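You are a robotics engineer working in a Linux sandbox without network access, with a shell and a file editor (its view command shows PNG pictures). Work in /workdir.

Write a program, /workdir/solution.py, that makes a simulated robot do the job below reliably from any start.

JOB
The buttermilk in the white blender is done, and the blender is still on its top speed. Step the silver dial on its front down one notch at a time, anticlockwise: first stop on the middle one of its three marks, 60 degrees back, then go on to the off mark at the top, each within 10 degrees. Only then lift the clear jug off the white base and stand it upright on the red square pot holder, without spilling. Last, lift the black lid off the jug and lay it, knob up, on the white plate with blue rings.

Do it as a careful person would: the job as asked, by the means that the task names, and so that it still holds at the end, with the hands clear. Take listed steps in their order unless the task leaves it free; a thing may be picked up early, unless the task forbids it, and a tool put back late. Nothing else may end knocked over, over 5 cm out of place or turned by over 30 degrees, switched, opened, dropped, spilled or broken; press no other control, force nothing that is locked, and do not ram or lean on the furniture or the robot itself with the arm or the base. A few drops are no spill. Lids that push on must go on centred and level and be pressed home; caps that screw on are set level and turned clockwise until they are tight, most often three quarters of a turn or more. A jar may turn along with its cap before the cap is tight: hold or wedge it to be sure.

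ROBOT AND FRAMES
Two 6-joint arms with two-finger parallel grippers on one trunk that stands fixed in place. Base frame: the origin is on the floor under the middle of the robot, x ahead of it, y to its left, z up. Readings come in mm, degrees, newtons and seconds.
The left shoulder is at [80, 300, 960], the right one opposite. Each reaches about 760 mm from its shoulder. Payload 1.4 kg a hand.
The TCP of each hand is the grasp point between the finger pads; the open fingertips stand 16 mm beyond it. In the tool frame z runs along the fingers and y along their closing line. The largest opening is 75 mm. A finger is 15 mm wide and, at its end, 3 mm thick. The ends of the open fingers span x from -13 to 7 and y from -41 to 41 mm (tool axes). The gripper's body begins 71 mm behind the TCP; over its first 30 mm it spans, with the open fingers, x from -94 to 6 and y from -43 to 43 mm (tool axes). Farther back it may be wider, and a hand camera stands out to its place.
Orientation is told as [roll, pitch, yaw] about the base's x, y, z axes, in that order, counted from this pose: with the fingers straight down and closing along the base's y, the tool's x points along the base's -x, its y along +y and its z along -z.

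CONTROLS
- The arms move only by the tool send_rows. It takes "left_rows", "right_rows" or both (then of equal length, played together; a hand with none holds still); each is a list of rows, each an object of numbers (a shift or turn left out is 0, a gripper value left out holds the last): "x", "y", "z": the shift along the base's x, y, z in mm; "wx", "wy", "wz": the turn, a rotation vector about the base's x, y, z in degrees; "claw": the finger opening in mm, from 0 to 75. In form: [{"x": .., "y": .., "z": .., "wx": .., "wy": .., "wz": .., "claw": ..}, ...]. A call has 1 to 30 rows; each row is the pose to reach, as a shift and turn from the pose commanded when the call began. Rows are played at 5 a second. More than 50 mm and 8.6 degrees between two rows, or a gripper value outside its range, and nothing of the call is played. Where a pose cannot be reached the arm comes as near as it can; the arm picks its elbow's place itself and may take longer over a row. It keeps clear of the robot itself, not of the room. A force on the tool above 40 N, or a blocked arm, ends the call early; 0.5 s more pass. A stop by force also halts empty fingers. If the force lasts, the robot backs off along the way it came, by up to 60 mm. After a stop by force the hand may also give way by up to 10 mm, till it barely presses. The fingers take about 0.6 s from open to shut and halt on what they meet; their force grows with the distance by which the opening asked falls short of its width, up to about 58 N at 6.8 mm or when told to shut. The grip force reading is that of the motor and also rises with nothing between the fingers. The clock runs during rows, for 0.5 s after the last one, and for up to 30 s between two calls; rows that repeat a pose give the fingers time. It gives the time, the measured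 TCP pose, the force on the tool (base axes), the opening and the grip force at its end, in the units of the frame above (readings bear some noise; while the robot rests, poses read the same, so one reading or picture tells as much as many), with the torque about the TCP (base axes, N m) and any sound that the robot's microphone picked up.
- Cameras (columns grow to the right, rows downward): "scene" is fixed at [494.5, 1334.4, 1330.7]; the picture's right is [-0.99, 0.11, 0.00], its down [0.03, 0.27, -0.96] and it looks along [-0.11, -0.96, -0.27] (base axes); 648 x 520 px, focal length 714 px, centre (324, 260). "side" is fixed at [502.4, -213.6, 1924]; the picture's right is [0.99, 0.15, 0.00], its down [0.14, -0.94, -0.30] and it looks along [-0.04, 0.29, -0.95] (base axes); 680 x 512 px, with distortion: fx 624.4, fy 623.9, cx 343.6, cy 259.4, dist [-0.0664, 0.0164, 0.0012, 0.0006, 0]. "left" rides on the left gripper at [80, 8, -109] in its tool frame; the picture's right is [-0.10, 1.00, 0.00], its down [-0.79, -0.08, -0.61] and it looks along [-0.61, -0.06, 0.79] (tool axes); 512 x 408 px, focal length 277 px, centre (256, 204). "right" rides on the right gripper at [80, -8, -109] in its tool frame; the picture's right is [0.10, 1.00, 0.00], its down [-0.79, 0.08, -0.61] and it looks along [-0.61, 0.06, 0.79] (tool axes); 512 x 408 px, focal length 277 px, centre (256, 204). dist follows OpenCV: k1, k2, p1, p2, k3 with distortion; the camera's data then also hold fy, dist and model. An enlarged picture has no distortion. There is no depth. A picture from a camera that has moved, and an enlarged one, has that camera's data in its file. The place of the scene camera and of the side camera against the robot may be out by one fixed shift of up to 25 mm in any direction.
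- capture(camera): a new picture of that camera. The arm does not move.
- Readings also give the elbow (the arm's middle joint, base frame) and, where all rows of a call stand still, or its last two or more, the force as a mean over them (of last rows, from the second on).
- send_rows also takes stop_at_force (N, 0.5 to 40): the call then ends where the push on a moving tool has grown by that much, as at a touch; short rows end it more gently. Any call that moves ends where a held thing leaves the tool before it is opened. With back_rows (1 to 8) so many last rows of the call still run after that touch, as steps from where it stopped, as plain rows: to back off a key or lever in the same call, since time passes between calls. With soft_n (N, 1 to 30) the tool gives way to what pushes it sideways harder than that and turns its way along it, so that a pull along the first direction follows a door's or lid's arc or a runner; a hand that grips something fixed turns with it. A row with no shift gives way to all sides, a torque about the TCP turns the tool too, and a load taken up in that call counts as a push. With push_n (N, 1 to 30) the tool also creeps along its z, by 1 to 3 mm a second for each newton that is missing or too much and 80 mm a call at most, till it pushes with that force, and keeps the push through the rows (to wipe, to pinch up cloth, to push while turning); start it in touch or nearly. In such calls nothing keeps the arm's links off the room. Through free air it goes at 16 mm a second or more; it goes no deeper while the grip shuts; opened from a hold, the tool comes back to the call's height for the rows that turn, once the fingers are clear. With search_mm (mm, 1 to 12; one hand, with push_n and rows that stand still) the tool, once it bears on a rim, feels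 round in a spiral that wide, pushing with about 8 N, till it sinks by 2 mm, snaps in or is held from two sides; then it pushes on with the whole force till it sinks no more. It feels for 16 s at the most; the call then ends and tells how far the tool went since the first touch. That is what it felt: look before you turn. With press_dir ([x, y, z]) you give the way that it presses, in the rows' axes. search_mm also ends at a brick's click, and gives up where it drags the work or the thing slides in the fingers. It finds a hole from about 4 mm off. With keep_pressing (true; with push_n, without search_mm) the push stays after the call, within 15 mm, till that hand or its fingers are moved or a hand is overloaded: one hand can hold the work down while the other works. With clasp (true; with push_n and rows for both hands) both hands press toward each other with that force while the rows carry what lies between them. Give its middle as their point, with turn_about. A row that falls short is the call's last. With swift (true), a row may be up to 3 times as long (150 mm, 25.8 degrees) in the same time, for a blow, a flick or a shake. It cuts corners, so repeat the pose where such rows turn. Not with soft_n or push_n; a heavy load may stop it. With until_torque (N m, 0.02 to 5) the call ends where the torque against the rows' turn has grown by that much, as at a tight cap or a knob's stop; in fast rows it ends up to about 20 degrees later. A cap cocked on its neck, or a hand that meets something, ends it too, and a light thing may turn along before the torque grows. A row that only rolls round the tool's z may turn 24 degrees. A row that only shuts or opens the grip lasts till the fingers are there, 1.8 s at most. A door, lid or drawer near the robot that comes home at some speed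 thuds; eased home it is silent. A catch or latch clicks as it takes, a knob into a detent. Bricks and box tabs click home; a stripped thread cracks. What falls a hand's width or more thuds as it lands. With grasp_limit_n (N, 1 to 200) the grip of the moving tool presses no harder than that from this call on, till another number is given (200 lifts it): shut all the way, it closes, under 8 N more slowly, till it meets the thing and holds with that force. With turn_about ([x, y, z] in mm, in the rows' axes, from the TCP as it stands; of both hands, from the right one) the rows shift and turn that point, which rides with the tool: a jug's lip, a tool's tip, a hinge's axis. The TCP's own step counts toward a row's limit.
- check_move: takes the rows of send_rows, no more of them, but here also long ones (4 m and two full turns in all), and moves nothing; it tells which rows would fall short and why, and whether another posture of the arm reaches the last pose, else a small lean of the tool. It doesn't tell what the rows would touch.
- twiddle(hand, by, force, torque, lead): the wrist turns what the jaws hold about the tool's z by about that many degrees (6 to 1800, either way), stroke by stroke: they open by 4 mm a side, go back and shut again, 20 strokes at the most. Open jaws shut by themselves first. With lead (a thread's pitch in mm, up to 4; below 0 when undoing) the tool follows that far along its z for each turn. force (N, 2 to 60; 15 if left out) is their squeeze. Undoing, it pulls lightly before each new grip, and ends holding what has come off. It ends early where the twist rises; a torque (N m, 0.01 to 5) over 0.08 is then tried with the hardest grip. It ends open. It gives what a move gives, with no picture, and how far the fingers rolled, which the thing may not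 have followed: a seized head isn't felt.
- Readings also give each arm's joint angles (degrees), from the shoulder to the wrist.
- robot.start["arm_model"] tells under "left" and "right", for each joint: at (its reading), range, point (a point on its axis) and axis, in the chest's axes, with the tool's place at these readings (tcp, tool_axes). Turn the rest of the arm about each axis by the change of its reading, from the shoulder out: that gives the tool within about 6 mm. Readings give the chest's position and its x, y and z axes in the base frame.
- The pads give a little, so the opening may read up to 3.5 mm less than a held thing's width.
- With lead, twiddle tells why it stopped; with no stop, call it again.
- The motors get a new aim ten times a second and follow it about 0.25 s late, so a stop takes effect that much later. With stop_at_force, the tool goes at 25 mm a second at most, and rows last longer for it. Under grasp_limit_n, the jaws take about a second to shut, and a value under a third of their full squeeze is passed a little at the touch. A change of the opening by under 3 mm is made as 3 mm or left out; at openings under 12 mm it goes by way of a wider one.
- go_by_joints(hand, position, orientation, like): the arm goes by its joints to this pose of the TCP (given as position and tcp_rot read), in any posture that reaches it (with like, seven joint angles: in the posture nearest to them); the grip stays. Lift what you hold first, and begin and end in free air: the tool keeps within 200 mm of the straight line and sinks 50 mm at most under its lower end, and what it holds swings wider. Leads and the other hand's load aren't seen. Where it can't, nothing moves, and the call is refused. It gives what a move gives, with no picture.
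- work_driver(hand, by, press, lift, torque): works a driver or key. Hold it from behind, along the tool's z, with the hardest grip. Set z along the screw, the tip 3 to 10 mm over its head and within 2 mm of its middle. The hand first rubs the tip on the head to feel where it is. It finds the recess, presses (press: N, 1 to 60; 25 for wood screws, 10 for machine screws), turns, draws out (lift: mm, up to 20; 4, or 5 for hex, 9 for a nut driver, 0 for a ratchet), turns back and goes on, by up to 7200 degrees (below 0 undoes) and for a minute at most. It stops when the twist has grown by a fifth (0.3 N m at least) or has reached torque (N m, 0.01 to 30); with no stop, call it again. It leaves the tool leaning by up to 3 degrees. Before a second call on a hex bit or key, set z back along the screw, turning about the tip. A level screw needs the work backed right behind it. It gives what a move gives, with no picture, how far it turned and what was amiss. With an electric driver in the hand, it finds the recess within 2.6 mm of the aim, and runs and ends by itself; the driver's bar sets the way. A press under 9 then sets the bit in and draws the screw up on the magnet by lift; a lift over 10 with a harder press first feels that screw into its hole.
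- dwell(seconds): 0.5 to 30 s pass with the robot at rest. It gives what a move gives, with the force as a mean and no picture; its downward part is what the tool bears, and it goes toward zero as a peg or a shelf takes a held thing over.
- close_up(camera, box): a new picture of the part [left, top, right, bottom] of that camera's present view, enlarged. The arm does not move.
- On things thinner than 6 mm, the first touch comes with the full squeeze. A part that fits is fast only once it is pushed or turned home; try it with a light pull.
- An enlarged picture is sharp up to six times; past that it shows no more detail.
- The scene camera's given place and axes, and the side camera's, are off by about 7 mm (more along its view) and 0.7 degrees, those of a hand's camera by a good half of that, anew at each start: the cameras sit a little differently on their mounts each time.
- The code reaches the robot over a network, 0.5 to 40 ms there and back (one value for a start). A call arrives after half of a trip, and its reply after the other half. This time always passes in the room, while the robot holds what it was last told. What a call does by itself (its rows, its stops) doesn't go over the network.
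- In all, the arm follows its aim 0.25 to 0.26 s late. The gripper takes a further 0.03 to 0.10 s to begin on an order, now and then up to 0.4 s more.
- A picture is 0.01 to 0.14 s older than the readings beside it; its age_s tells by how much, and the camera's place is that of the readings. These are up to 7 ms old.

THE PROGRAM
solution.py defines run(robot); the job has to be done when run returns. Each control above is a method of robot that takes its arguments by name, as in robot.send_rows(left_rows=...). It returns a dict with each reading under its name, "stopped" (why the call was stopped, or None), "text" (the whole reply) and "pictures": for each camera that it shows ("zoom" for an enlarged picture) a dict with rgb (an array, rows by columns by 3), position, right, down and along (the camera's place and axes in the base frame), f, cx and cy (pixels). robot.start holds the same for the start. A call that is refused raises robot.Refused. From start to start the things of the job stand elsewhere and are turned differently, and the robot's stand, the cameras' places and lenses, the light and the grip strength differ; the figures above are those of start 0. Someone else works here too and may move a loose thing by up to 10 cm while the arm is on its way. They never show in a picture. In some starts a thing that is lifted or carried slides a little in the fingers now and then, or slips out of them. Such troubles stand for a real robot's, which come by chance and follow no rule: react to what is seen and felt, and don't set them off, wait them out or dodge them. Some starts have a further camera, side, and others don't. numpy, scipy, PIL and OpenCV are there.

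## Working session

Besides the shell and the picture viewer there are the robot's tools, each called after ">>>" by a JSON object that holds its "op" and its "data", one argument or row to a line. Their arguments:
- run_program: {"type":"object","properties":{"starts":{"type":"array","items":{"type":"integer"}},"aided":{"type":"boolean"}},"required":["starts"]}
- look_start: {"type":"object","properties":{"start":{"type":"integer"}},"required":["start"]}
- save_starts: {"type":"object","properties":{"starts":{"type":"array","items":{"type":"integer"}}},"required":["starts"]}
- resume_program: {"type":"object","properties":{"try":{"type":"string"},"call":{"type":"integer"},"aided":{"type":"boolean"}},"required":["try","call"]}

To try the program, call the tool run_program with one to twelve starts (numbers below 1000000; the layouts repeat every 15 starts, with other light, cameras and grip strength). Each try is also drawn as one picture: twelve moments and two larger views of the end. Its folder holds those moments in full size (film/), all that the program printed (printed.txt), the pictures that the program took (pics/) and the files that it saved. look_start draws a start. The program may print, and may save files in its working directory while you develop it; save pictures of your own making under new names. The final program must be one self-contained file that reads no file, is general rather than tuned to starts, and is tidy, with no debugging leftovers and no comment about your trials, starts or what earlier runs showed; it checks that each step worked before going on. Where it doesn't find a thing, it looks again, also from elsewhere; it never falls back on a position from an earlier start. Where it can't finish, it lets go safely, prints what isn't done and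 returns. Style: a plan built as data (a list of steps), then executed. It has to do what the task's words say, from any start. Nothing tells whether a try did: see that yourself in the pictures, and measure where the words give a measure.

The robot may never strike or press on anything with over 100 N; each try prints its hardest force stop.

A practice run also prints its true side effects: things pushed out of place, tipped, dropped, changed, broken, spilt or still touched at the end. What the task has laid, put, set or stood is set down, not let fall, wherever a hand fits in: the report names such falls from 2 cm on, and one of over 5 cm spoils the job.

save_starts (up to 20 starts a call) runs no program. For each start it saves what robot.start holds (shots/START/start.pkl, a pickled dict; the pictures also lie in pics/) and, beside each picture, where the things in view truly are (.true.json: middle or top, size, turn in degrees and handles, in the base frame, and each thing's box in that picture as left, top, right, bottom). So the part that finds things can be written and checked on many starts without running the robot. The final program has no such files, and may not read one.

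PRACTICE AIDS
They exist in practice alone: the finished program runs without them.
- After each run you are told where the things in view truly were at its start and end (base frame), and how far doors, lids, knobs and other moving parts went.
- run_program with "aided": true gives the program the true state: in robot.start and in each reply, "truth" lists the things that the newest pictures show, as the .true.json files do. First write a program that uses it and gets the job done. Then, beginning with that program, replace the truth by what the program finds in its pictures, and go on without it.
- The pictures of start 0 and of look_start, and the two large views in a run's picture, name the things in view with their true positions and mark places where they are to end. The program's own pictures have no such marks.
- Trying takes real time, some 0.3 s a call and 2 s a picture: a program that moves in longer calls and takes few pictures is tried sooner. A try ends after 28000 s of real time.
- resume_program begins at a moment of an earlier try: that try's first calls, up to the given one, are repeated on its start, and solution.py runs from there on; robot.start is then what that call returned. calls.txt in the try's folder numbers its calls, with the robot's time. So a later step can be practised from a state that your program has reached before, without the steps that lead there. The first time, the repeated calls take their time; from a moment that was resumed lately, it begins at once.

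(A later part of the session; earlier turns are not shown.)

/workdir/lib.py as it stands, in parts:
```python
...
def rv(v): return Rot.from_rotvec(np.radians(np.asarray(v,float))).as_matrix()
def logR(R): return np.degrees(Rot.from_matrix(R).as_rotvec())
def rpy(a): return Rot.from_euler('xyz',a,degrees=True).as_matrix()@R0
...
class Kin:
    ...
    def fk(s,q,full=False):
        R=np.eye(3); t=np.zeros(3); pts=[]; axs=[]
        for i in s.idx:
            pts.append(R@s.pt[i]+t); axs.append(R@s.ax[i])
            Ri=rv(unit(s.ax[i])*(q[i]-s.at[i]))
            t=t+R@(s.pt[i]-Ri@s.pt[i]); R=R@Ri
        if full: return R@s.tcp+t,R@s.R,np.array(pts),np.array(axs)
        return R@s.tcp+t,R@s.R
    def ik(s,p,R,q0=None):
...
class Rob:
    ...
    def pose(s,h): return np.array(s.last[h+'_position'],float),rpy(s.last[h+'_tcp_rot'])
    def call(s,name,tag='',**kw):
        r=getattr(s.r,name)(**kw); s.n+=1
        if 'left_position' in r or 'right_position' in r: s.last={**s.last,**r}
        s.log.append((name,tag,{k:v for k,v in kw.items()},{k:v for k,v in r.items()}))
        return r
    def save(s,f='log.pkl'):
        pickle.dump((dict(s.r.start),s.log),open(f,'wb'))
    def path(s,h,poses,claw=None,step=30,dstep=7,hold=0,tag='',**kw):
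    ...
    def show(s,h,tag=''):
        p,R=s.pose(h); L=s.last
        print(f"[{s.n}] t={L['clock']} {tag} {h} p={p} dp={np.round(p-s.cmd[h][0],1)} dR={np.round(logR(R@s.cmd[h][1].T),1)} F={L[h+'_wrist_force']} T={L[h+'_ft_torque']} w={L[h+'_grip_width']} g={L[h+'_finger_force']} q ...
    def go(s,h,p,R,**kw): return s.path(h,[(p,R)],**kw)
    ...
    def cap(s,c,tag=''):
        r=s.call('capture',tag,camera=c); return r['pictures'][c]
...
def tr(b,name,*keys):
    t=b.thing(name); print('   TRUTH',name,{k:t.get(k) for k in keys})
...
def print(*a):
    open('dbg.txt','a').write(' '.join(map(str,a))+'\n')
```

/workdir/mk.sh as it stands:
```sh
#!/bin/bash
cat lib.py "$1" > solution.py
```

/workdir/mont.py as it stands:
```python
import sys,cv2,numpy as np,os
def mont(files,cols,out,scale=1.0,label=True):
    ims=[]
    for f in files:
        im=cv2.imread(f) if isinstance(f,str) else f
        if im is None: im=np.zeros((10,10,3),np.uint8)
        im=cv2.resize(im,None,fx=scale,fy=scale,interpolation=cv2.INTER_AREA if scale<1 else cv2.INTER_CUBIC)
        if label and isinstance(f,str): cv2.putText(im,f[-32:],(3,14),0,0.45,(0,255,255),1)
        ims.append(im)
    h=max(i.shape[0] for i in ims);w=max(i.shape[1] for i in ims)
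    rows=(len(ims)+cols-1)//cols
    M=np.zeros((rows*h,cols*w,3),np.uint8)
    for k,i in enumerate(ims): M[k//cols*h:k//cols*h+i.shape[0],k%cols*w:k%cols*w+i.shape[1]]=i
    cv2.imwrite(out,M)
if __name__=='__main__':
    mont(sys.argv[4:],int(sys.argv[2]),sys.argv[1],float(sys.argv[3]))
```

View /workdir/runs/004_start10/film.png

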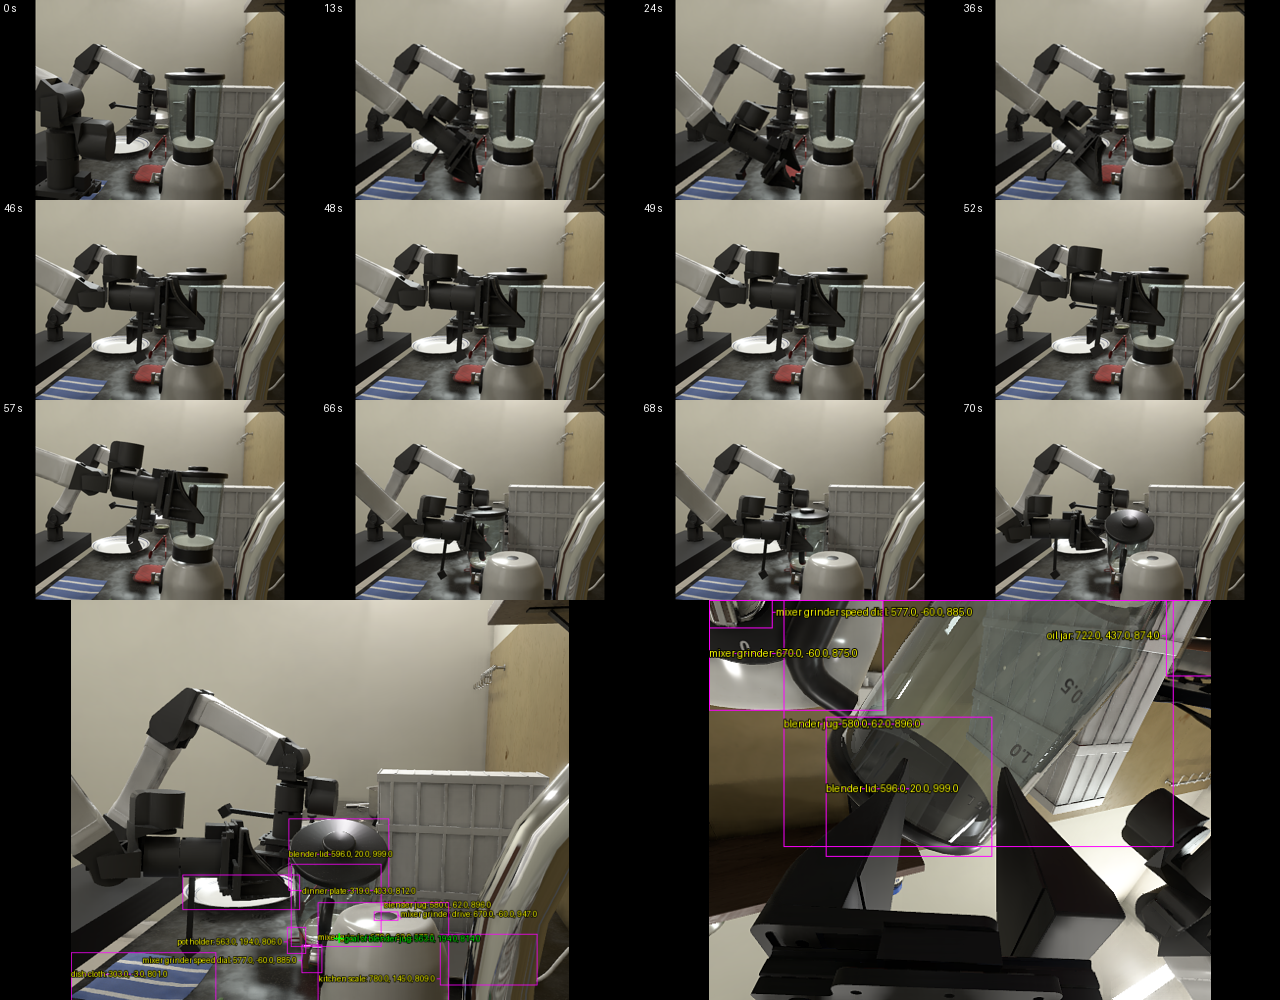

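```bash
cd /workdir; cat > m2.py <<'E'
from lib import *
from builtins import print
st,log=pickle.load(open('runs/004_start10/log.pkl','rb'))
print(st.keys())
for i,l in enumerate(log):
    if l[0]=='send_rows' and i>=22:
        r=l[3]; print(i+1,l[1],len(l[2]['right_rows']),{k:round(v,1) for k,v in l[2]['right_rows'][-1].items()},r['right_position'],r['right_tcp_rot'],r['clock'])
print('\n'.join(x for x in log[30][3]['text'].split('\n') if not x.startswith('left'))[:900])
print([k for k in log[30][3]])
E
python3 m2.py; python3 mont.py v/a.png 4 0.75 $(ls runs/004_start10/pics/*scene.png | sed -n '8,15p')
```

```text
dict_keys(['stopped', 'text', 'clock', 'left_position', 'left_tcp_rot', 'left_wrist_force', 'left_ft_torque', 'left_grip_width', 'left_finger_force', 'left_joint angles', 'left_elbow', 'right_position', 'right_tcp_rot', 'right_wrist_force', 'right_ft_torque', 'right_grip_width', 'right_finger_force', 'right_joint angles', 'right_elbow', 'chest position', 'chest axes', 'taken', 'truth', 'pictures', 'arm_model'])
24 lift 6 {'x': 0.0, 'y': 0.0, 'z': 20.0, 'wx': 0.0, 'wy': 0.0, 'wz': 0.0} [679.2, -167.2, 1087.2] [-13.9, -82.9, 14.3] 54.0
27  settle 2 {'x': 0.6, 'y': -0.6, 'z': 31.8, 'wx': 1.4, 'wy': -5.5, 'wz': -0.3} [679.1, -164.7, 1087.7] [-21.7, -82.4, 22.6] 55.5
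28  settle 2 {'x': 0.7, 'y': -2.6, 'z': 31.4, 'wx': 2.3, 'wy': -5.6, 'wz': -0.7} [679.5, -165.2, 1088.7] [-22.2, -83.5, 23.1] 56.5
31 carry 17 {'x': -103.8, 'y': 222.5, 'z': 38.3, 'wx': 0.0, 'wy': 0.0, 'wz': 25.0} [548.6, 17.3, 969.5] [-25.4, -52.8, 50.9] 61.0
34 down 5 {'x': 27.4, 'y': 37.9, 'z': 39.9, 'wx': 0.0, 'wy': 0.0, 'wz': 0.0} [581.1, 58.6, 999.7] [-25.1, -52.7, 50.8] 62.7
35  settle 5 {'x': -4.3, 'y': -1.0, 'z': -16.6, 'wx': 23.0, 'wy': -19.0, 'wz': -0.5} [581.3, 62.4, 957.0] [-26.0, -76.6, 49.5] 64.7
36  settle 2 {'x': -4.5, 'y': -4.0, 'z': 17.6, 'wx': 8.2, 'wy': -6.9, 'wz': 1.2} [576.9, 52.8, 948.4] [-21.1, -83.0, 45.3] 65.7
39 lower 5 {'x': 0.0, 'y': 0.0, 'z': -10.0, 'wx': 0.0, 'wy': 0.0, 'wz': 0.0} [576.0, 52.3, 947.4] [-21.3, -83.4, 45.6] 67.3
41 open 1 {'x': 0.0, 'y': 0.0, 'z': 0.0, 'wx': 0.0, 'wy': 0.0, 'wz': 0.0, 'claw': 46.0} [578.8, 51.2, 952.6] [-21.2, -84.8, 45.1] 68.3
44 back 6 {'x': -81.6, 'y': -38.0, 'z': 0.0, 'wx': 0.0, 'wy': 0.0, 'wz': 0.0} [499.2, 23.4, 965.3] [-31.1, -87.7, 56.3] 70.1
clock: 61.0
right_position: [548.6, 17.3, 969.5]
right_tcp_rot: [-25.4, -52.8, 50.9]
right_wrist_force: [0.7, -0.3, -9.3]
right_ft_torque: [-0.59, -0.77, 0.14]
right_grip_width: 16.4
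right_finger_force: 51.8
right_joint angles: [37.8, 33.1, 0.0, 80.7, 10.6, 104.8, -8.1]
right_elbow: [190.1, -198.9, 1181.1]
right joints allow a turn about the tool's z of: [120.0, -110.0]
chest position: [0.2, -0.0, 960.1]
chest axes: [[1.0, 0.0, -0.0002], [0.0, 1.0, 0.0], [0.0002, 0.0, 1.0]]
stops so far: 2
stopped in row 17 (right hand): the arm was blocked; the commanded pose is now the measured one
['stopped', 'text', 'clock', 'left_position', 'left_tcp_rot', 'left_wrist_force', 'left_ft_torque', 'left_grip_width', 'left_finger_force', 'left_joint angles', 'left_elbow', 'right_position', 'right_tcp_rot', 'right_wrist_force', 'right_ft_torque', 'right_grip_width', 'right_finger_force', 'right_joint angles', 'right_elbow', "right joints allow a turn about the tool's z of", 'chest position', 'chest axes', 'stops so far', 'stopped in row 17 (right hand)', 'truth', 'pictures']
```

View /workdir/v/a.png

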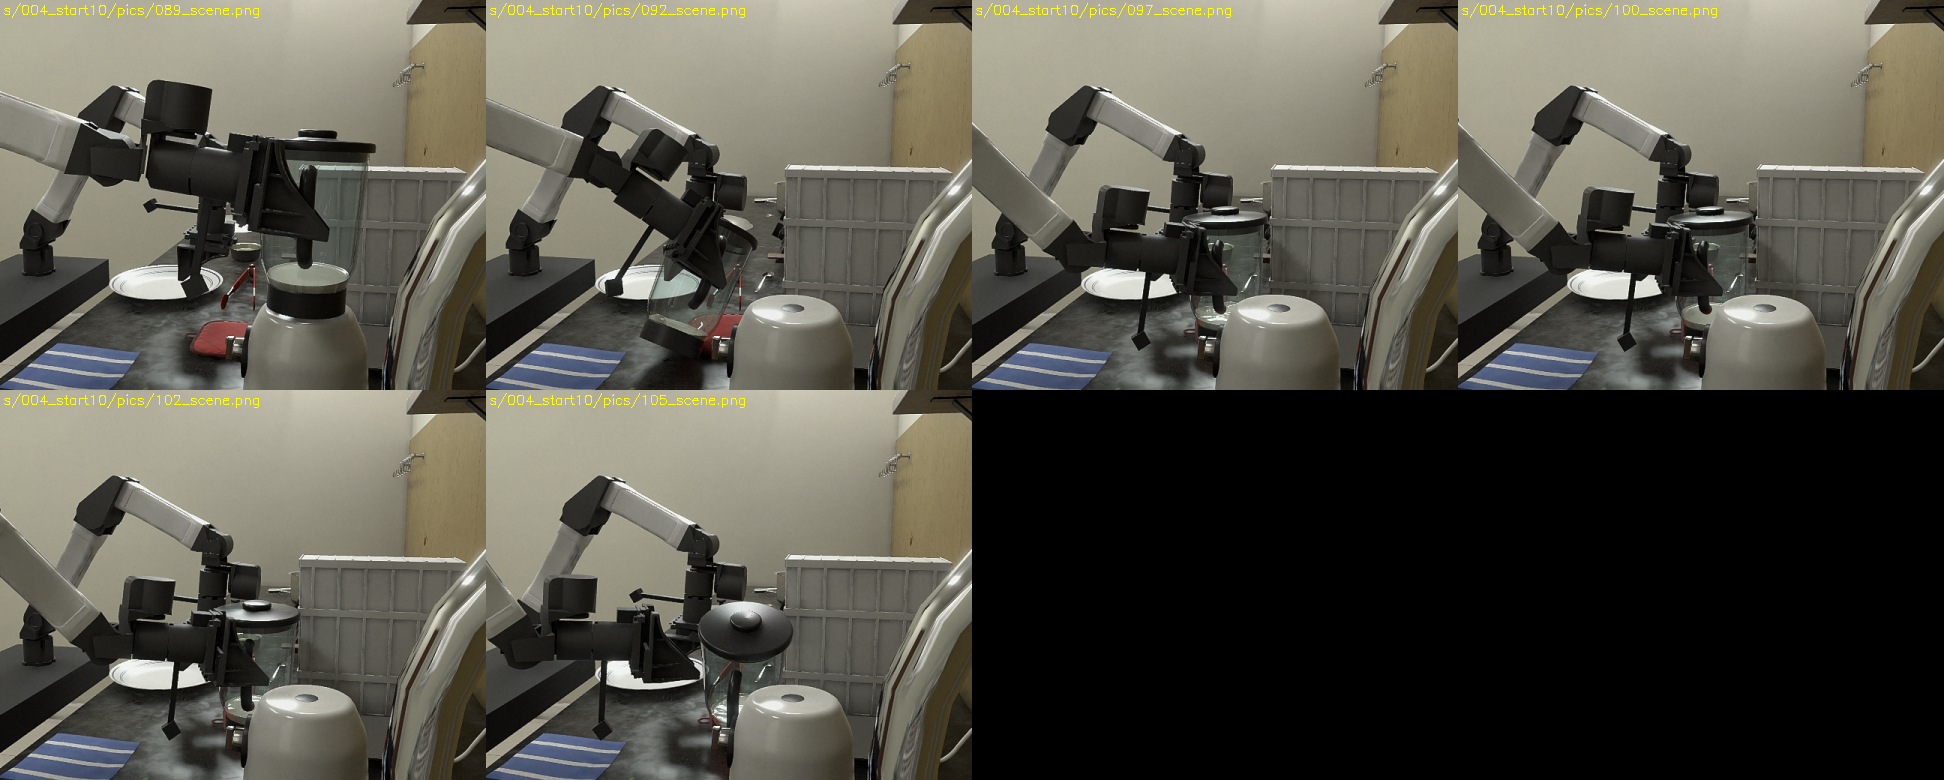

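```bash
cd /workdir; cat > m3.py <<'E'
from lib import *
from builtins import print
import sys
np.set_printoptions(precision=2,suppress=True,linewidth=200)
st0=pickle.load(open('shots/10/start.pkl','rb')); K=Kin(st0['arm_model']['right'])
st,log=pickle.load(open(sys.argv[1]+'/log.pkl','rb'))
h='right'
p,R=np.array(st[h+'_position']),rpy(st[h+'_tcp_rot'])
for i,l in enumerate(log):
    if l[0]=='send_rows' and h+'_rows' in l[2]:
        r=l[3]; row=l[2][h+'_rows'][-1]
        p=p+[row[k] for k in 'xyz']; R=rv([row['w'+k] for k in 'xyz'])@R
        q=np.array(r[h+'_joint angles']); qc,_,_=K.ik(p,R,q)
        pp,RR,pts,axs=K.fk(q,True)
        F=np.array(r[h+'_wrist_force']); T=np.array(r[h+'_ft_torque'])
        tau=np.cross(axs,pp-pts)@F/1000+axs@T
        print(i+1,l[1][:6],'dq',(qc-q)[K.idx],'tau',-tau,'fkerr',np.linalg.norm(pp-r[h+'_position']).round(1),'S' if r['stopped'] else '')
        if r['stopped']: p,R=np.array(r[h+'_position']),rpy(r[h+'_tcp_rot'])
E
python3 m3.py runs/004_start10
```

```text
1  dq [-0.56  0.07  0.59 -0.67 -1.39 -0.39] tau [-0.31 -0.6   1.21  0.86  0.34 -0.11] fkerr 0.5 
2  dq [-0.33  0.86 -0.35 -0.12 -0.52 -0.8 ] tau [-0.4   0.3  -0.71 -0.32 -0.07  0.08] fkerr 0.7 
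3  settl dq [-0.43  0.61 -0.38  0.06 -0.9  -0.65] tau [ 0.08  0.73 -0.26 -0.11 -0.19  0.07] fkerr 0.5 
5  dq [-0.55  0.84 -0.21  0.86 -0.92 -0.66] tau [-0.31  0.41 -1.06 -0.35 -0.18  0.01] fkerr 0.2 
6  settl dq [-0.38  0.84 -0.12  0.93 -0.59 -0.57] tau [-0.17  0.23  0.22  0.09  0.06 -0.01] fkerr 0.7 
7  settl dq [-0.32  0.8   0.04  0.46 -0.38 -0.62] tau [ 0.16  0.68 -0.3  -0.03 -0.2   0.02] fkerr 0.5 
9  dq [-0.16  0.95 -0.19  0.63 -0.51 -0.66] tau [ 0.46  0.77 -1.71 -0.58 -0.44  0.05] fkerr 0.3 
10  settl dq [-0.08  1.07 -0.22  0.47 -0.59 -0.65] tau [ 0.16  1.35 -0.41 -0.05 -0.2  -0.  ] fkerr 0.5 
13 grip dq [-0.08  1.07 -0.12  0.47 -0.39 -1.15] tau [ 0.37  0.66 -0.45 -0.22 -0.13 -0.14] fkerr 0.3 
16 lift dq [-0.08  0.49 -0.87  1.09 -0.29 -1.25] tau [ 0.4  -0.18 -1.16 -0.22 -0.39 -0.04] fkerr 0.9 
18 lift dq [-0.18 -0.02 -1.02  0.64 -0.39 -1.25] tau [ 0.47 -1.13 -1.69 -0.52 -0.32 -0.04] fkerr 0.8 
20 lift dq [-0.18 -0.44 -0.97 -0.28 -0.39 -1.25] tau [ 0.59 -1.89 -2.22 -0.82 -0.38 -0.02] fkerr 0.5 
22 lift dq [-0.18 -0.79 -1.23 -0.96 -0.29 -1.25] tau [ 0.2  -2.08 -2.4  -0.95 -0.26 -0.03] fkerr 0.4 
24 lift dq [-0.18 -1.14 -1.81 -2.84 -0.09 -0.95] tau [ 0.03 -2.74 -3.01 -1.35 -0.23  0.07] fkerr 0.3 
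27  settl dq [-0.35 -2.07 -2.07 -7.49  0.45 -0.06] tau [ 0.32  0.31  0.19  0.2   0.   -0.06] fkerr 0.6 S
28  settl dq [-0.04 -1.43 -0.39 -2.92  0.59  0.63] tau [-0.4  -1.27  0.23  0.17  0.45 -0.13] fkerr 0.5 
31 carry dq [  0.12  -6.46  -6.17 -20.33  -2.05   7.84] tau [ 0.23 -4.97 -3.55 -1.25 -0.25  0.68] fkerr 0.3 S
34 down dq [ 0.11 -1.92  1.28  0.44  0.33  0.08] tau [ 1.39 -8.07 -8.22 -5.1  -0.79  0.56] fkerr 0.3 
35  settl dq [-0.6  -5.78  6.31 -6.24 -2.22  0.85] tau [ 0.25 -0.68 -0.27 -0.17  0.05 -0.06] fkerr 0.7 S
36  settl dq [ 0.36 -1.45  0.1  -2.97 -0.22  0.34] tau [ 0.94 -1.07 -0.12 -0.33 -0.07  0.05] fkerr 0.5 
39 lower dq [ 0.36 -0.32 -0.05 -3.55 -0.12  0.34] tau [ 0.17 -0.25 -0.56 -0.37 -0.09  0.06] fkerr 0.9 
41 open dq [ 0.56 -0.32 -0.05 -2.14 -0.22  0.14] tau [ 0.82 -0.02 -0.34 -0.2  -0.24  0.09] fkerr 0.5 
44 back dq [ 0.19 -0.89  1.06  0.35  0.6   0.18] tau [ 0.39 -1.26  0.42 -0.3   0.12  0.02] fkerr 0.2 
```

```bash
cd /workdir; cat > m4.py <<'E'
from lib import *
from builtins import print
np.set_printoptions(precision=2,suppress=True,linewidth=200)
st0=pickle.load(open('shots/10/start.pkl','rb')); K=Kin(st0['arm_model']['right'])
h='right'; D=[]
st,log=pickle.load(open('runs/003_start10/log.pkl','rb')); log=log+pickle.load(open('runs/004_start10/log.pkl','rb'))[1][:25]
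dp=np.zeros(3); dR=np.eye(3)
for l in log:
    if l[0]=='send_rows':
        r=l[3]; row=l[2][h+'_rows'][-1]
        dp=dp+[row[k] for k in 'xyz']; dR=rv([row['w'+k] for k in 'xyz'])@dR
        q=np.array(r[h+'_joint angles']); pp,RR,pts,axs=K.fk(q,True)
        J=np.vstack([np.radians(np.cross(axs,pp-pts)).T,axs.T])
        tau=-(np.cross(axs,pp-pts)@np.array(r[h+'_wrist_force'])/1000+axs@np.array(r[h+'_ft_torque']))
        D.append((dp,dR,np.array(r[h+'_position']),rpy(r[h+'_tcp_rot']),J,tau))
def dqs(x):
    return np.array([np.linalg.solve(J,np.r_[x[:3]+dp-p,logR(dR@rpy(x[3:6])@R.T)]) for dp,dR,p,R,J,tau in D])
T=np.array([d[5] for d in D])
f=lambda x:(dqs(x)-T*x[6:]).ravel()
s=least_squares(f,np.r_[400,-300,885,0,0,0,np.ones(6)]); print(s.x, 'kp',57.3/s.x[6:], f(s.x).reshape(-1,6).std(0))
dq=dqs(s.x)
for k in range(6): print(k,np.polyfit(dq[:,k],T[:,k],1)*[57.3,1],np.corrcoef(dq[:,k],T[:,k])[0,1].round(2),dq[:,k].min().round(1),dq[:,k].max().round(1))
print(np.c_[dq,T][-8:])
E
python3 m4.py; tail -46 runs/004_start10/calls.txt | head -16 | tr '\n' ';'
```

```text
[ 397.76 -296.91  886.61    0.72   -0.51    0.03    0.02    0.58    0.29   -0.02   -0.19    0.72] kp [ 2626.21    98.52   197.61 -2647.99  -304.35    79.57] [0.13 0.52 0.33 0.76 0.6  0.43]
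0 [26.44  0.09] 0.13 -0.4 0.3
1 [41.58 -0.12] 0.65 -2.1 0.6
2 [88.53 -0.52] 0.71 -1.4 0.9
3 [ 0.95 -0.36] 0.02 -3.1 1.0
4 [-1.39 -0.07] -0.05 -1.0 1.3
5 [1.28 0.  ] 0.13 -0.8 0.9
[[ 0.03  0.33 -0.24  0.47 -0.45  0.3   0.46  0.77 -1.71 -0.58 -0.44  0.05]
 [ 0.06  0.39 -0.28  0.46 -0.58  0.3   0.16  1.35 -0.41 -0.05 -0.2  -0.  ]
 [ 0.08  0.42 -0.06  0.22 -0.37 -0.2   0.37  0.66 -0.45 -0.22 -0.13 -0.14]
 [ 0.11 -0.07 -0.78  0.77 -0.33 -0.38  0.4  -0.18 -1.16 -0.22 -0.39 -0.04]
 [ 0.06 -0.51 -1.05  0.38 -0.28 -0.35  0.47 -1.13 -1.69 -0.52 -0.32 -0.04]
 [ 0.02 -1.1  -0.8  -0.64 -0.4  -0.33  0.59 -1.89 -2.22 -0.82 -0.38 -0.02]
 [ 0.01 -1.48 -1.04 -1.34 -0.31 -0.29  0.2  -2.08 -2.4  -0.95 -0.26 -0.03]
 [ 0.02 -2.12 -1.4  -3.07 -0.01  0.05  0.03 -2.74 -3.01 -1.35 -0.23  0.07]]
53 38.0 s send_rows;54 39.8 s send_rows;55 40.5 s send_rows;56 40.5 s capture;57 41.9 s send_rows;58 42.6 s send_rows;59 43.4 s send_rows;60 43.4 s capture;61 44.8 s send_rows;62 45.5 s send_rows;63 45.6 s capture;64 45.6 s capture;65 46.6 s send_rows;66 46.6 s capture;67 46.7 s capture;68 48.0 s send_rows;
```

```bash
cd /workdir; cat > e4.py <<'E'
def run(robot):
    b=Rob(robot); h='right'
    def look(tag=''):
        b.cap('scene',tag); tr(b,'blender jug','yaw','tilt','foot_top_z','handles'); print('    rot',np.round(logR(b.pose(h)[1]@R.T),1))
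    p,R=b.pose(h); p0=p.copy()
    b.path(h,[(p+[0,0,90],rv([3,-12,0])@R),(p+[0,0,160],rv([3,-12,0])@R)],step=20,tag='lift'); look()
    for k in range(3):
        b.call('dwell',seconds=1.5); b.show(h,'dwell'); look()
    b.go(h,b.cmd[h][0]+[0,0,10],b.cmd[h][1],step=5,tag='up',hold=2); look()
    b.go(h,b.cmd[h][0]+[0,0,10],b.cmd[h][1],step=5,tag='up',hold=2); look()
    b.go(h,b.cmd[h][0]+[-20,0,0],b.cmd[h][1],step=5,tag='x',hold=2); look()
    b.save()
E
./mk.sh e4.py
```

```text
(no output)
```

>>> {"op": "resume_program", "data": {
  "try": "runs/004_start10",
  "call": 65,
  "aided": true
}}

```text
start 10: the program ran to its end; ended at 60 s after 14 calls; force stops 0; side effects: mixer jug is still touched; picture: runs/005_start10/film.png
truly, at the start (base frame, mm): mixer grinder speed dial middle [577.0, -60.0, 885.0], turned to 120.0 degrees (shut 0.0, open 120.0); blender jug middle [670.0, -85.0, 1053.0], turned -90.0 degrees; pot holder middle [521.0, 151.0, 806.0], turned 91.0 degrees; blender lid middle [670.0, -60.0, 1162.0], turned -90.0 degrees; dinner plate middle [319.0, 403.0, 812.0], turned -177.0 degrees; tongs middle [515.0, 425.0, 815.0], turned -87.0 degrees; chilli middle [450.0, -100.0, 810.0], turned -80.0 degrees; chilli middle [485.0, -100.0, 810.0], turned -88.0 degrees; chilli middle [520.0, -100.0, 810.0], turned -96.0 degrees; oil spoon middle [565.0, 500.0, 807.0], turned 82.0 degrees; dish cloth middle [303.0, -3.0, 801.0], its own corners [[224.0, 82.0, 801.0], [219.0, -77.0, 801.0], [378.0, -84.0, 801.0], [383.0, 75.0, 801.0]], 100% lying open; lid middle [722.0, 437.0, 940.0], turned -72.0 degrees; wooden spatula middle [687.0, 506.0, 869.0], turned -178.0 degrees; mixer grinder middle [670.0, -60.0, 875.0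], turned -90.0 degrees; kitchen scale tare button middle [694.0, 90.0, 819.0], slid to -0.0 (shut 0.0, open 2.0); steel oil bowl middle [688.0, 534.0, 831.0], turned -90.0 degrees
truly, at the end (base frame, mm): mixer grinder speed dial middle [577.0, -60.0, 885.0], turned to 0.3 degrees (shut 0.0, open 120.0); blender jug middle [661.0, -96.0, 1064.0], turned -89.0 degrees; pot holder middle [521.0, 151.0, 806.0], turned 91.0 degrees; blender lid middle [677.0, -53.0, 1167.0], turned -89.0 degrees; dinner plate middle [319.0, 403.0, 812.0], turned -177.0 degrees; tongs middle [515.0, 425.0, 815.0], turned -87.0 degrees; mixer grinder middle [670.0, -60.0, 875.0], turned -90.0 degrees; oil spoon middle [565.0, 500.0, 807.0], turned 82.0 degrees; chilli middle [520.0, -100.0, 810.0], turned -96.0 degrees; dish cloth middle [303.0, -3.0, 801.0], its own corners [[224.0, 82.0, 801.0], [219.0, -77.0, 801.0], [378.0, -84.0, 801.0], [383.0, 75.0, 801.0]], 100% lying open; chilli middle [485.0, -100.0, 810.0], turned -88.0 degrees; mixer grinder cord middle [878.0, 18.0, 872.0]; lid middle [722.0, 437.0, 940.0], turned -72.0 degrees; wooden spatula middle [687.0, 506.0, 869.0], turned -178.0 degrees; chilli middle [450.0, -100.0, 810.0], turned -80.0 degrees; kitchen scale tare button middle [694.0, 90.0, 819.0], slid to -0.0 (shut 0.0, open 2.0)
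truly, parts that move: mixer grinder speed dial turns from 0 (shut) to 120 (open) degrees: 120 at the start, 0.3 to 120 on the way, 0.3 at the end; kitchen scale tare button slides from 0 (shut) to 2 (open) mm: -0 at the start, -0 to -0 on the way, -0 at the end
```

```bash
cd /workdir; d=$(ls -d runs/* | tail -1); cat $d/dbg.txt | sed 's/TRUTH blender jug//; s/foot_top_z/z/' | cut -c1-200
```

```text
[1] t=48.9 lift right p=[ 686.4 -169.6 1108.3] dp=[   6.4   -0.9 -130.1] dR=[-10.5  19.9  -0. ] F=[-13.8, -4.8, -16.0] T=[-0.73, -0.35, 0.03] w=16.3 g=51.9 q=[16.2, 32.4, 0.0, 70.9, -5.1, 106.0, -4.7]
    {'yaw': -87.0, 'tilt': 12, 'z': [944.0, 1192.0], 'handles': [[680.0, -167.0, 1104.0]]}
    rot [-7.4  7.9  0.5]
[3] t=51.0 dwell right p=[ 686.2 -169.8 1109.6] dp=[   6.2   -1.1 -128.8] dR=[-10.5  19.7  -0.1] F=[-7.3, -2.0, -11.6] T=[-0.75, -0.29, 0.03] w=16.3 g=51.7 q=[16.2, 32.3, 0.0, 70.9, -5.1, 106.1, -4.7]
    {'yaw': -87.0, 'tilt': 12, 'z': [944.0, 1192.0], 'handles': [[680.0, -167.0, 1104.0]]}
    rot [-7.4  7.8  0.4]
[5] t=53.1 dwell right p=[ 686.3 -169.8 1109.7] dp=[   6.3   -1.1 -128.7] dR=[-10.5  19.7  -0.1] F=[-6.5, -0.8, -12.0] T=[-0.8, -0.28, 0.0] w=16.3 g=51.8 q=[16.2, 32.3, 0.0, 70.8, -5.1, 106.1, -4.7]
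    {'yaw': -87.0, 'tilt': 12, 'z': [944.0, 1192.0], 'handles': [[680.0, -167.0, 1104.0]]}
    rot [-7.4  7.7  0.4]
[7] t=55.2 dwell right p=[ 686.4 -169.8 1109.9] dp=[   6.4   -1.1 -128.5] dR=[-10.5  19.7  -0.1] F=[-5.9, -2.4, -12.5] T=[-0.81, -0.28, 0.04] w=16.3 g=51.7 q=[16.2, 32.3, 0.0, 70.8, -5.1, 106.1, -4.7]
    {'yaw': -87.0, 'tilt': 12, 'z': [944.0, 1192.0], 'handles': [[680.0, -167.0, 1104.0]]}
    rot [-7.5  7.7  0.4]
STOPPED stopped in row 4 (right hand): the arm was blocked; the commanded pose is now the measured one
[9] t=57.1 up right p=[ 683.1 -173.5 1102. ] dp=[0. 0. 0.] dR=[0. 0. 0.] F=[-2.2, -1.0, -0.8] T=[-0.1, 0.25, 0.22] w=16.1 g=52.1 q=[16.1, 32.8, 0.0, 68.6, 0.3, 106.6, -5.9]
    {'yaw': -86.0, 'tilt': 15, 'z': [937.0, 1193.0], 'handles': [[677.0, -173.0, 1102.0]]}
    rot [-9.7 11.3  0.1]
[11] t=58.5 up right p=[ 684.3 -173.3 1102.9] dp=[ 1.2  0.2 -9.1] dR=[-0.1  0.6  0.1] F=[-6.2, -2.0, -5.5] T=[-0.19, -0.39, -0.04] w=16.3 g=52.1 q=[16.1, 33.4, 0.0, 67.0, 1.9, 106.5, -5.9]
    {'yaw': -86.0, 'tilt': 15, 'z': [936.0, 1194.0], 'handles': [[679.0, -172.0, 1103.0]]}
    rot [-9.9 11.9  0.3]
[13] t=60.2 x right p=[ 672.3 -173.7 1102.3] dp=[ 9.2 -0.2 -9.7] dR=[ 0.9 -0.4 -0.7] F=[7.9, 2.2, -1.0] T=[-0.05, -0.29, -0.09] w=16.3 g=52.0 q=[16.6, 30.1, 0.0, 73.0, -1.8, 107.6, -4.9]
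    {'yaw': -89.0, 'tilt': 13, 'z': [938.0, 1190.0], 'handles': [[667.0, -174.0, 1101.0]]}
    rot [-8.8 10.9 -0.5]
```

```bash
cd /workdir; python3 m3.py runs/005_start10; python3 mont.py v/a.png 4 0.75 $(ls runs/005_start10/pics/*scene.png | tail -7 | sed -n '1p;4p;5p;7p')
```

```text
1 lift dq [ -0.08  -4.16  -4.09 -12.44   0.08   4.73] tau [ 1.17 -7.59 -8.58 -4.57 -0.8   0.84] fkerr 0.2 
9 up dq [  0.02  -4.08  -4.82 -15.29  -0.52   5.93] tau [ 0.13 -0.42 -0.83 -0.66  0.04  0.18] fkerr 0.7 S
11 up dq [ 0.07 -0.34 -1.06  0.86  0.17 -0.04] tau [ 0.5  -2.13 -2.76 -1.48 -0.4   0.21] fkerr 0.3 
13 x dq [ 0.25 -2.04  0.6   1.94 -0.27 -0.89] tau [-0.26 -1.51  0.49  0.77  0.31 -0.07] fkerr 0.6 
```

View /workdir/v/a.png

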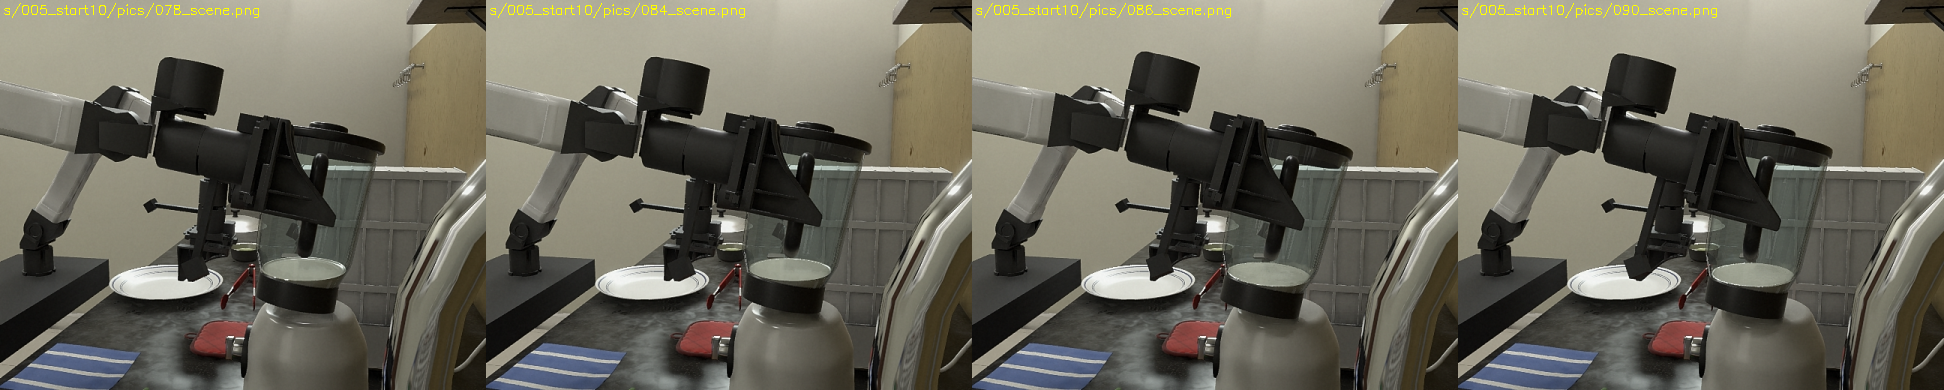

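```bash
cd /workdir; cat >> lib.py <<'E'
KP=np.array([80,80,80,10,10,10.])
def loaded(K,p,R,com,W,q0=None):
    """command pose that holds the TCP at p,R with weight W at com (tool frame)"""
    q,e1,e2=K.ik(p,R,q0); pp,RR,pts,axs=K.fk(q,True)
    tau=np.cross(axs,pp+RR@com-pts)@np.array([0,0,-W])/1000
    qc=q.copy(); qc[K.idx]-=np.degrees(tau/KP)
    return K.fk(qc)
E
cat > e5.py <<'E'
def run(robot):
    b=Rob(robot); h='right'; K=Kin(robot.start['arm_model'][h])
    def look(tag=''):
        b.cap('scene',tag); tr(b,'blender jug','yaw','tilt','foot_top_z','handles'); print('    rot',np.round(logR(b.pose(h)[1]@R.T),1))
    p,R=b.pose(h); com=R.T@np.array([-8,100,-40.]); W=11
    L=lambda d,w=W:loaded(K,p+d,R,com,w)
    print(L(np.zeros(3))[0]-p,logR(L(np.zeros(3))[1]@R.T))
    b.path(h,[L([0,0,0],W*k/4) for k in (1,2,3,4)]+[L([0,0,25]),L([0,0,50])],step=45,tag='lift'); look()
    b.call('dwell',seconds=2); b.show(h,'dwell'); look()
    for tag,d,kw in [('2rows',[-40,0,50],dict(step=25)),('2rows',[0,0,50],dict(step=25)),('slow',[-30,0,50],dict(step=5)),('slow',[0,0,50],dict(step=5)),('hold',[-30,0,50],dict(step=15,hold=3)),('still',[-30,0,50],dict(hold=1))]:
        r=b.path(h,[L(d)],tag=tag,**kw); look()
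        if r['stopped']: break
    b.save()
E
./mk.sh e5.py
```

```text
(no output)
```

>>> {"op": "resume_program", "data": {
  "try": "runs/004_start10",
  "call": 65,
  "aided": true
}}

```text
start 10: the program ran to its end; ended at 54 s after 6 calls; force stops 0; side effects: mixer jug is still touched; picture: runs/006_start10/film.png
truly, at the start (base frame, mm): mixer grinder speed dial middle [577.0, -60.0, 885.0], turned to 120.0 degrees (shut 0.0, open 120.0); blender jug middle [670.0, -85.0, 1053.0], turned -90.0 degrees; pot holder middle [521.0, 151.0, 806.0], turned 91.0 degrees; blender lid middle [670.0, -60.0, 1162.0], turned -90.0 degrees; dinner plate middle [319.0, 403.0, 812.0], turned -177.0 degrees; tongs middle [515.0, 425.0, 815.0], turned -87.0 degrees; chilli middle [450.0, -100.0, 810.0], turned -80.0 degrees; chilli middle [485.0, -100.0, 810.0], turned -88.0 degrees; chilli middle [520.0, -100.0, 810.0], turned -96.0 degrees; oil spoon middle [565.0, 500.0, 807.0], turned 82.0 degrees; dish cloth middle [303.0, -3.0, 801.0], its own corners [[224.0, 82.0, 801.0], [219.0, -77.0, 801.0], [378.0, -84.0, 801.0], [383.0, 75.0, 801.0]], 100% lying open; lid middle [722.0, 437.0, 940.0], turned -72.0 degrees; wooden spatula middle [687.0, 506.0, 869.0], turned -178.0 degrees; mixer grinder middle [670.0, -60.0, 875.0], turned -90.0 degrees; kitchen scale tare button middle [694.0, 90.0, 819.0], slid to -0.0 (shut 0.0, open 2.0); steel oil bowl middle [688.0, 534.0, 831.0], turned -90.0 degrees
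truly, at the end (base frame, mm): mixer grinder speed dial middle [577.0, -60.0, 885.0], turned to 0.3 degrees (shut 0.0, open 120.0); blender jug middle [645.0, -85.0, 1057.0], turned -86.0 degrees; pot holder middle [521.0, 151.0, 806.0], turned 91.0 degrees; blender lid middle [647.0, -53.0, 1165.0], turned -84.0 degrees; dinner plate middle [319.0, 403.0, 812.0], turned -177.0 degrees; tongs middle [515.0, 425.0, 815.0], turned -87.0 degrees; mixer grinder middle [670.0, -60.0, 875.0], turned -90.0 degrees; oil spoon middle [565.0, 500.0, 807.0], turned 82.0 degrees; chilli middle [520.0, -100.0, 810.0], turned -96.0 degrees; chilli middle [485.0, -100.0, 810.0], turned -88.0 degrees; dish cloth middle [303.0, -3.0, 801.0], its own corners [[224.0, 82.0, 801.0], [219.0, -77.0, 801.0], [378.0, -84.0, 801.0], [383.0, 75.0, 801.0]], 100% lying open; chilli middle [450.0, -100.0, 810.0], turned -80.0 degrees; mixer grinder cord middle [878.0, 18.0, 872.0]; lid middle [722.0, 437.0, 940.0], turned -72.0 degrees; wooden spatula middle [687.0, 506.0, 869.0], turned -178.0 degrees; kitchen scale tare button middle [694.0, 90.0, 819.0], slid to -0.0 (shut 0.0, open 2.0)
truly, parts that move: mixer grinder speed dial turns from 0 (shut) to 120 (open) degrees: 120 at the start, 0.3 to 120 on the way, 0.3 at the end; kitchen scale tare button slides from 0 (shut) to 2 (open) mm: -0 at the start, -0 to -0 on the way, -0 at the end
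```

```bash
cd /workdir; d=$(ls -d runs/* | tail -1); cat $d/dbg.txt | sed 's/TRUTH blender jug//; s/foot_top_z/z/' | cut -c1-200
```

```text
[-15.96151357   0.24280738 152.75978339] [ 13.14034839 -23.93266032   1.32246157]
STOPPED stopped in row 6 (right hand): the arm was blocked; the commanded pose is now the measured one
[1] t=48.8 lift right p=[ 681.1 -172.1 1088.6] dp=[0. 0. 0.] dR=[0. 0. 0.] F=[-9.2, -3.3, -8.2] T=[-0.23, -0.31, -0.11] w=16.3 g=52.0 q=[15.9, 30.5, 0.0, 80.9, -16.1, 106.4, -0.9]
    {'yaw': -87.0, 'tilt': 5, 'z': [945.0, 1170.0], 'handles': [[675.0, -172.0, 1086.0]]}
    rot [-2.9  5.1 -0.4]
[3] t=51.4 dwell right p=[ 681.2 -172.  1088.4] dp=[ 0.1  0.1 -0.2] dR=[0.1 0.  0.1] F=[-5.2, -1.5, -2.4] T=[-0.21, -0.02, 0.1] w=16.3 g=51.7 q=[15.9, 30.5, 0.0, 80.9, -16.1, 106.3, -0.8]
    {'yaw': -87.0, 'tilt': 5, 'z': [945.0, 1170.0], 'handles': [[675.0, -172.0, 1086.0]]}
    rot [-2.8  5.1 -0.3]
STOPPED stopped in row 8 (right hand): the arm was blocked; the commanded pose is now the measured one
[5] t=54.1 2rows right p=[ 658.7 -165.4 1090.3] dp=[0. 0. 0.] dR=[0. 0. 0.] F=[-6.5, -1.1, -8.1] T=[-0.63, -0.21, -0.11] w=15.9 g=52.4 q=[17.6, 26.0, 0.0, 87.4, -18.4, 108.4, -0.9]
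    {'yaw': -86.0, 'tilt': 5, 'z': [946.0, 1169.0], 'handles': [[652.0, -166.0, 1087.0]]}
    rot [-3.   4.8 -0.7]
```

```bash
cd /workdir; ls runs/006_start10/film runs/005_start10/film | tr '\n' ' '
cat > e6.py <<'E'
def run(robot):
    b=Rob(robot); h='right'; K=Kin(robot.start['arm_model'][h])
    def look(tag=''):
        b.cap('scene',tag); tr(b,'blender jug','yaw','tilt','foot_top_z','handles'); print('    rot',np.round(logR(b.pose(h)[1]@R.T),1))
    p,R=b.pose(h); com=R.T@np.array([-8,100,-40.]); W=14
    L=lambda d,w=W:loaded(K,p+d,R,com,w)
    e=L([0,0,70]); print(b.call('check_move',right_rows=[dict(zip(('x','y','z','wx','wy','wz'),map(float,np.r_[e[0]-p,logR(e[1]@R.T)])))])['text'][:300])
    b.path(h,[L([0,0,0],W*k/5) for k in (1,2,3,4,5)]+[L([0,0,35]),L([0,0,70])],step=48,dstep=8.4,tag='lift'); look()
    b.call('dwell',seconds=2); b.show(h,'dwell'); look()
    for tag,d,kw in [('2rows',[-40,0,70],dict(step=25)),('2rows',[0,0,70],dict(step=25)),('slow',[-30,0,70],dict(step=5)),('slow',[0,0,70],dict(step=5)),('hold',[-30,0,70],dict(step=15,hold=3)),('still',[-30,0,70],dict(hold=1))]:
        r=b.path(h,[L(d)],tag=tag,**kw); look()
        if r['stopped']: break
    b.save()
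E
./mk.sh e6.py
```

```text
runs/005_start10/film: 00_36s.png 01_42s.png 02_49s.png 03_49s.png 04_51s.png 05_53s.png 06_53s.png 07_55s.png 08_57s.png 09_58s.png 10_60s.png 11_60s.png  runs/006_start10/film: 00_46s.png 01_46s.png 02_49s.png 03_49s.png 04_49s.png 05_51s.png 06_51s.png 07_54s.png 08_54s.png 09_54s.png 10_54s.png 11_54s.png 
```

>>> {"op": "resume_program", "data": {
  "try": "runs/004_start10",
  "call": 65,
  "aided": true
}}

```text
start 10: the program ran to its end; ended at 55 s after 7 calls; force stops 0; side effects: mixer jug is still touched; picture: runs/007_start10/film.png
truly, at the start (base frame, mm): mixer grinder speed dial middle [577.0, -60.0, 885.0], turned to 120.0 degrees (shut 0.0, open 120.0); blender jug middle [670.0, -85.0, 1053.0], turned -90.0 degrees; pot holder middle [521.0, 151.0, 806.0], turned 91.0 degrees; blender lid middle [670.0, -60.0, 1162.0], turned -90.0 degrees; dinner plate middle [319.0, 403.0, 812.0], turned -177.0 degrees; tongs middle [515.0, 425.0, 815.0], turned -87.0 degrees; chilli middle [450.0, -100.0, 810.0], turned -80.0 degrees; chilli middle [485.0, -100.0, 810.0], turned -88.0 degrees; chilli middle [520.0, -100.0, 810.0], turned -96.0 degrees; oil spoon middle [565.0, 500.0, 807.0], turned 82.0 degrees; dish cloth middle [303.0, -3.0, 801.0], its own corners [[224.0, 82.0, 801.0], [219.0, -77.0, 801.0], [378.0, -84.0, 801.0], [383.0, 75.0, 801.0]], 100% lying open; lid middle [722.0, 437.0, 940.0], turned -72.0 degrees; wooden spatula middle [687.0, 506.0, 869.0], turned -178.0 degrees; mixer grinder middle [670.0, -60.0, 875.0], turned -90.0 degrees; kitchen scale tare button middle [694.0, 90.0, 819.0], slid to -0.0 (shut 0.0, open 2.0); steel oil bowl middle [688.0, 534.0, 831.0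], turned -90.0 degrees
truly, at the end (base frame, mm): mixer grinder speed dial middle [577.0, -60.0, 885.0], turned to 0.3 degrees (shut 0.0, open 120.0); blender jug middle [657.0, -64.0, 1150.0], turned -73.0 degrees; pot holder middle [521.0, 151.0, 806.0], turned 91.0 degrees; blender lid middle [650.0, -38.0, 1260.0], turned -72.0 degrees; dinner plate middle [319.0, 403.0, 812.0], turned -177.0 degrees; tongs middle [515.0, 425.0, 815.0], turned -87.0 degrees; mixer grinder drive middle [670.0, -60.0, 946.0], turned to 82759.9 degrees (shut 0.0, open 180.0); oil spoon middle [565.0, 500.0, 807.0], turned 82.0 degrees; mixer grinder middle [670.0, -60.0, 875.0], turned -90.0 degrees; rava jar middle [885.0, -60.0, 1414.0], turned -90.0 degrees; dish cloth middle [303.0, -3.0, 801.0], its own corners [[224.0, 82.0, 801.0], [219.0, -77.0, 801.0], [378.0, -84.0, 801.0], [383.0, 75.0, 801.0]], 100% lying open; steel tumbler middle [885.0, -300.0, 1408.0], turned -90.0 degrees; lid middle [722.0, 437.0, 940.0], turned -72.0 degrees; wooden spatula middle [687.0, 506.0, 869.0], turned -178.0 degrees; kitchen scale tare button middle [694.0, 90.0, 819.0], slid to -0.0 (shut 0.0, open 2.0); ragi flour jar middle [885.0, 70.0, 1421.0], turned -90.0 degrees
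truly, parts that move: mixer grinder speed dial turns from 0 (shut) to 120 (open) degrees: 120 at the start, 0.3 to 120 on the way, 0.3 at the end; kitchen scale tare button slides from 0 (shut) to 2 (open) mm: -0 at the start, -0 to -0 on the way, -0 at the end; mixer grinder drive turns from 0 (shut) to 180 (open) degrees: 82759.9 at the start, 82759.9 to 82759.9 on the way, 82759.9 at the end
```

```bash
cd /workdir; d=$(ls -d runs/* | tail -1); cat $d/dbg.txt | sed 's/TRUTH blender jug//; s/foot_top_z/z/' | cut -c1-200
```

```text
every row is in reach
STOPPED stopped in row 7 (right hand): the arm was blocked; the commanded pose is now the measured one
[2] t=49.1 lift right p=[ 686.7 -172.8 1096.3] dp=[0. 0. 0.] dR=[0. 0. 0.] F=[-1.4, -1.9, -9.4] T=[-0.78, -0.16, 0.08] w=16.1 g=52.1 q=[15.8, 31.9, 0.0, 75.5, -10.6, 106.4, -2.3]
    {'yaw': -87.0, 'tilt': 9, 'z': [942.0, 1179.0], 'handles': [[681.0, -173.0, 1092.0]]}
    rot [-4.6  6.5 -0.5]
[4] t=51.7 dwell right p=[ 686.8 -173.1 1096.1] dp=[ 0.1 -0.3 -0.2] dR=[ 0.  0. -0.] F=[1.0, 0.3, -5.2] T=[-0.72, 0.1, 0.05] w=16.3 g=52.6 q=[15.8, 31.9, 0.0, 75.5, -10.7, 106.4, -2.2]
    {'yaw': -87.0, 'tilt': 9, 'z': [942.0, 1179.0], 'handles': [[681.0, -173.0, 1092.0]]}
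    rot [-4.6  6.5 -0.5]
STOPPED stopped in row 11 (right hand): the arm was blocked; the commanded pose is now the measured one
[6] t=55.1 2rows right p=[ 687.  -145.2 1194.5] dp=[0. 0. 0.] dR=[0. 0. 0.] F=[3.4, 0.9, -7.7] T=[-0.91, -0.69, 0.0] w=16.3 g=52.0 q=[18.5, 31.3, 0.0, 67.2, -15.6, 108.4, 0.1]
    {'yaw': -73.0, 'tilt': 2, 'z': [1048.0, 1259.0], 'handles': [[682.0, -143.0, 1177.0]]}
    rot [ 1.9 -6.8  0.2]
```

```bash
cd /workdir; tail -8 runs/007_start10/calls.txt | tr '\n' ';'; cat > e7.py <<'E'
def run(robot):
    b=Rob(robot); h='right'; K=Kin(robot.start['arm_model'][h]); R=rpy([0,-90,0])
    def look(tag=''):
        b.cap('scene',tag); tr(b,'blender jug','yaw','tilt','foot_top_z','handles'); print('    rot',np.round(logR(b.pose(h)[1]@R.T),1))
    look()
    for s in (.5,.5,2):
        b.call('dwell',seconds=s); b.show(h,'dwell'); look()
    for tag,d,kw in [('up',[0,0,30],dict(step=15)),('x',[-20,0,0],dict(step=10)),('slow',[20,0,0],dict(step=5)),('hold',[0,0,10],dict(step=15,hold=3)),('still',[0,0,0],dict(hold=1))]:
        r=b.go(h,b.cmd[h][0]+d,b.cmd[h][1],tag=tag,**kw); look()
    b.save()
E
./mk.sh e7.py
```

```text
65 46.6 s send_rows;66 46.6 s check_move;67 49.1 s send_rows;68 49.1 s capture;69 51.7 s dwell;70 51.7 s capture;71 55.1 s send_rows;72 55.1 s capture;
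```

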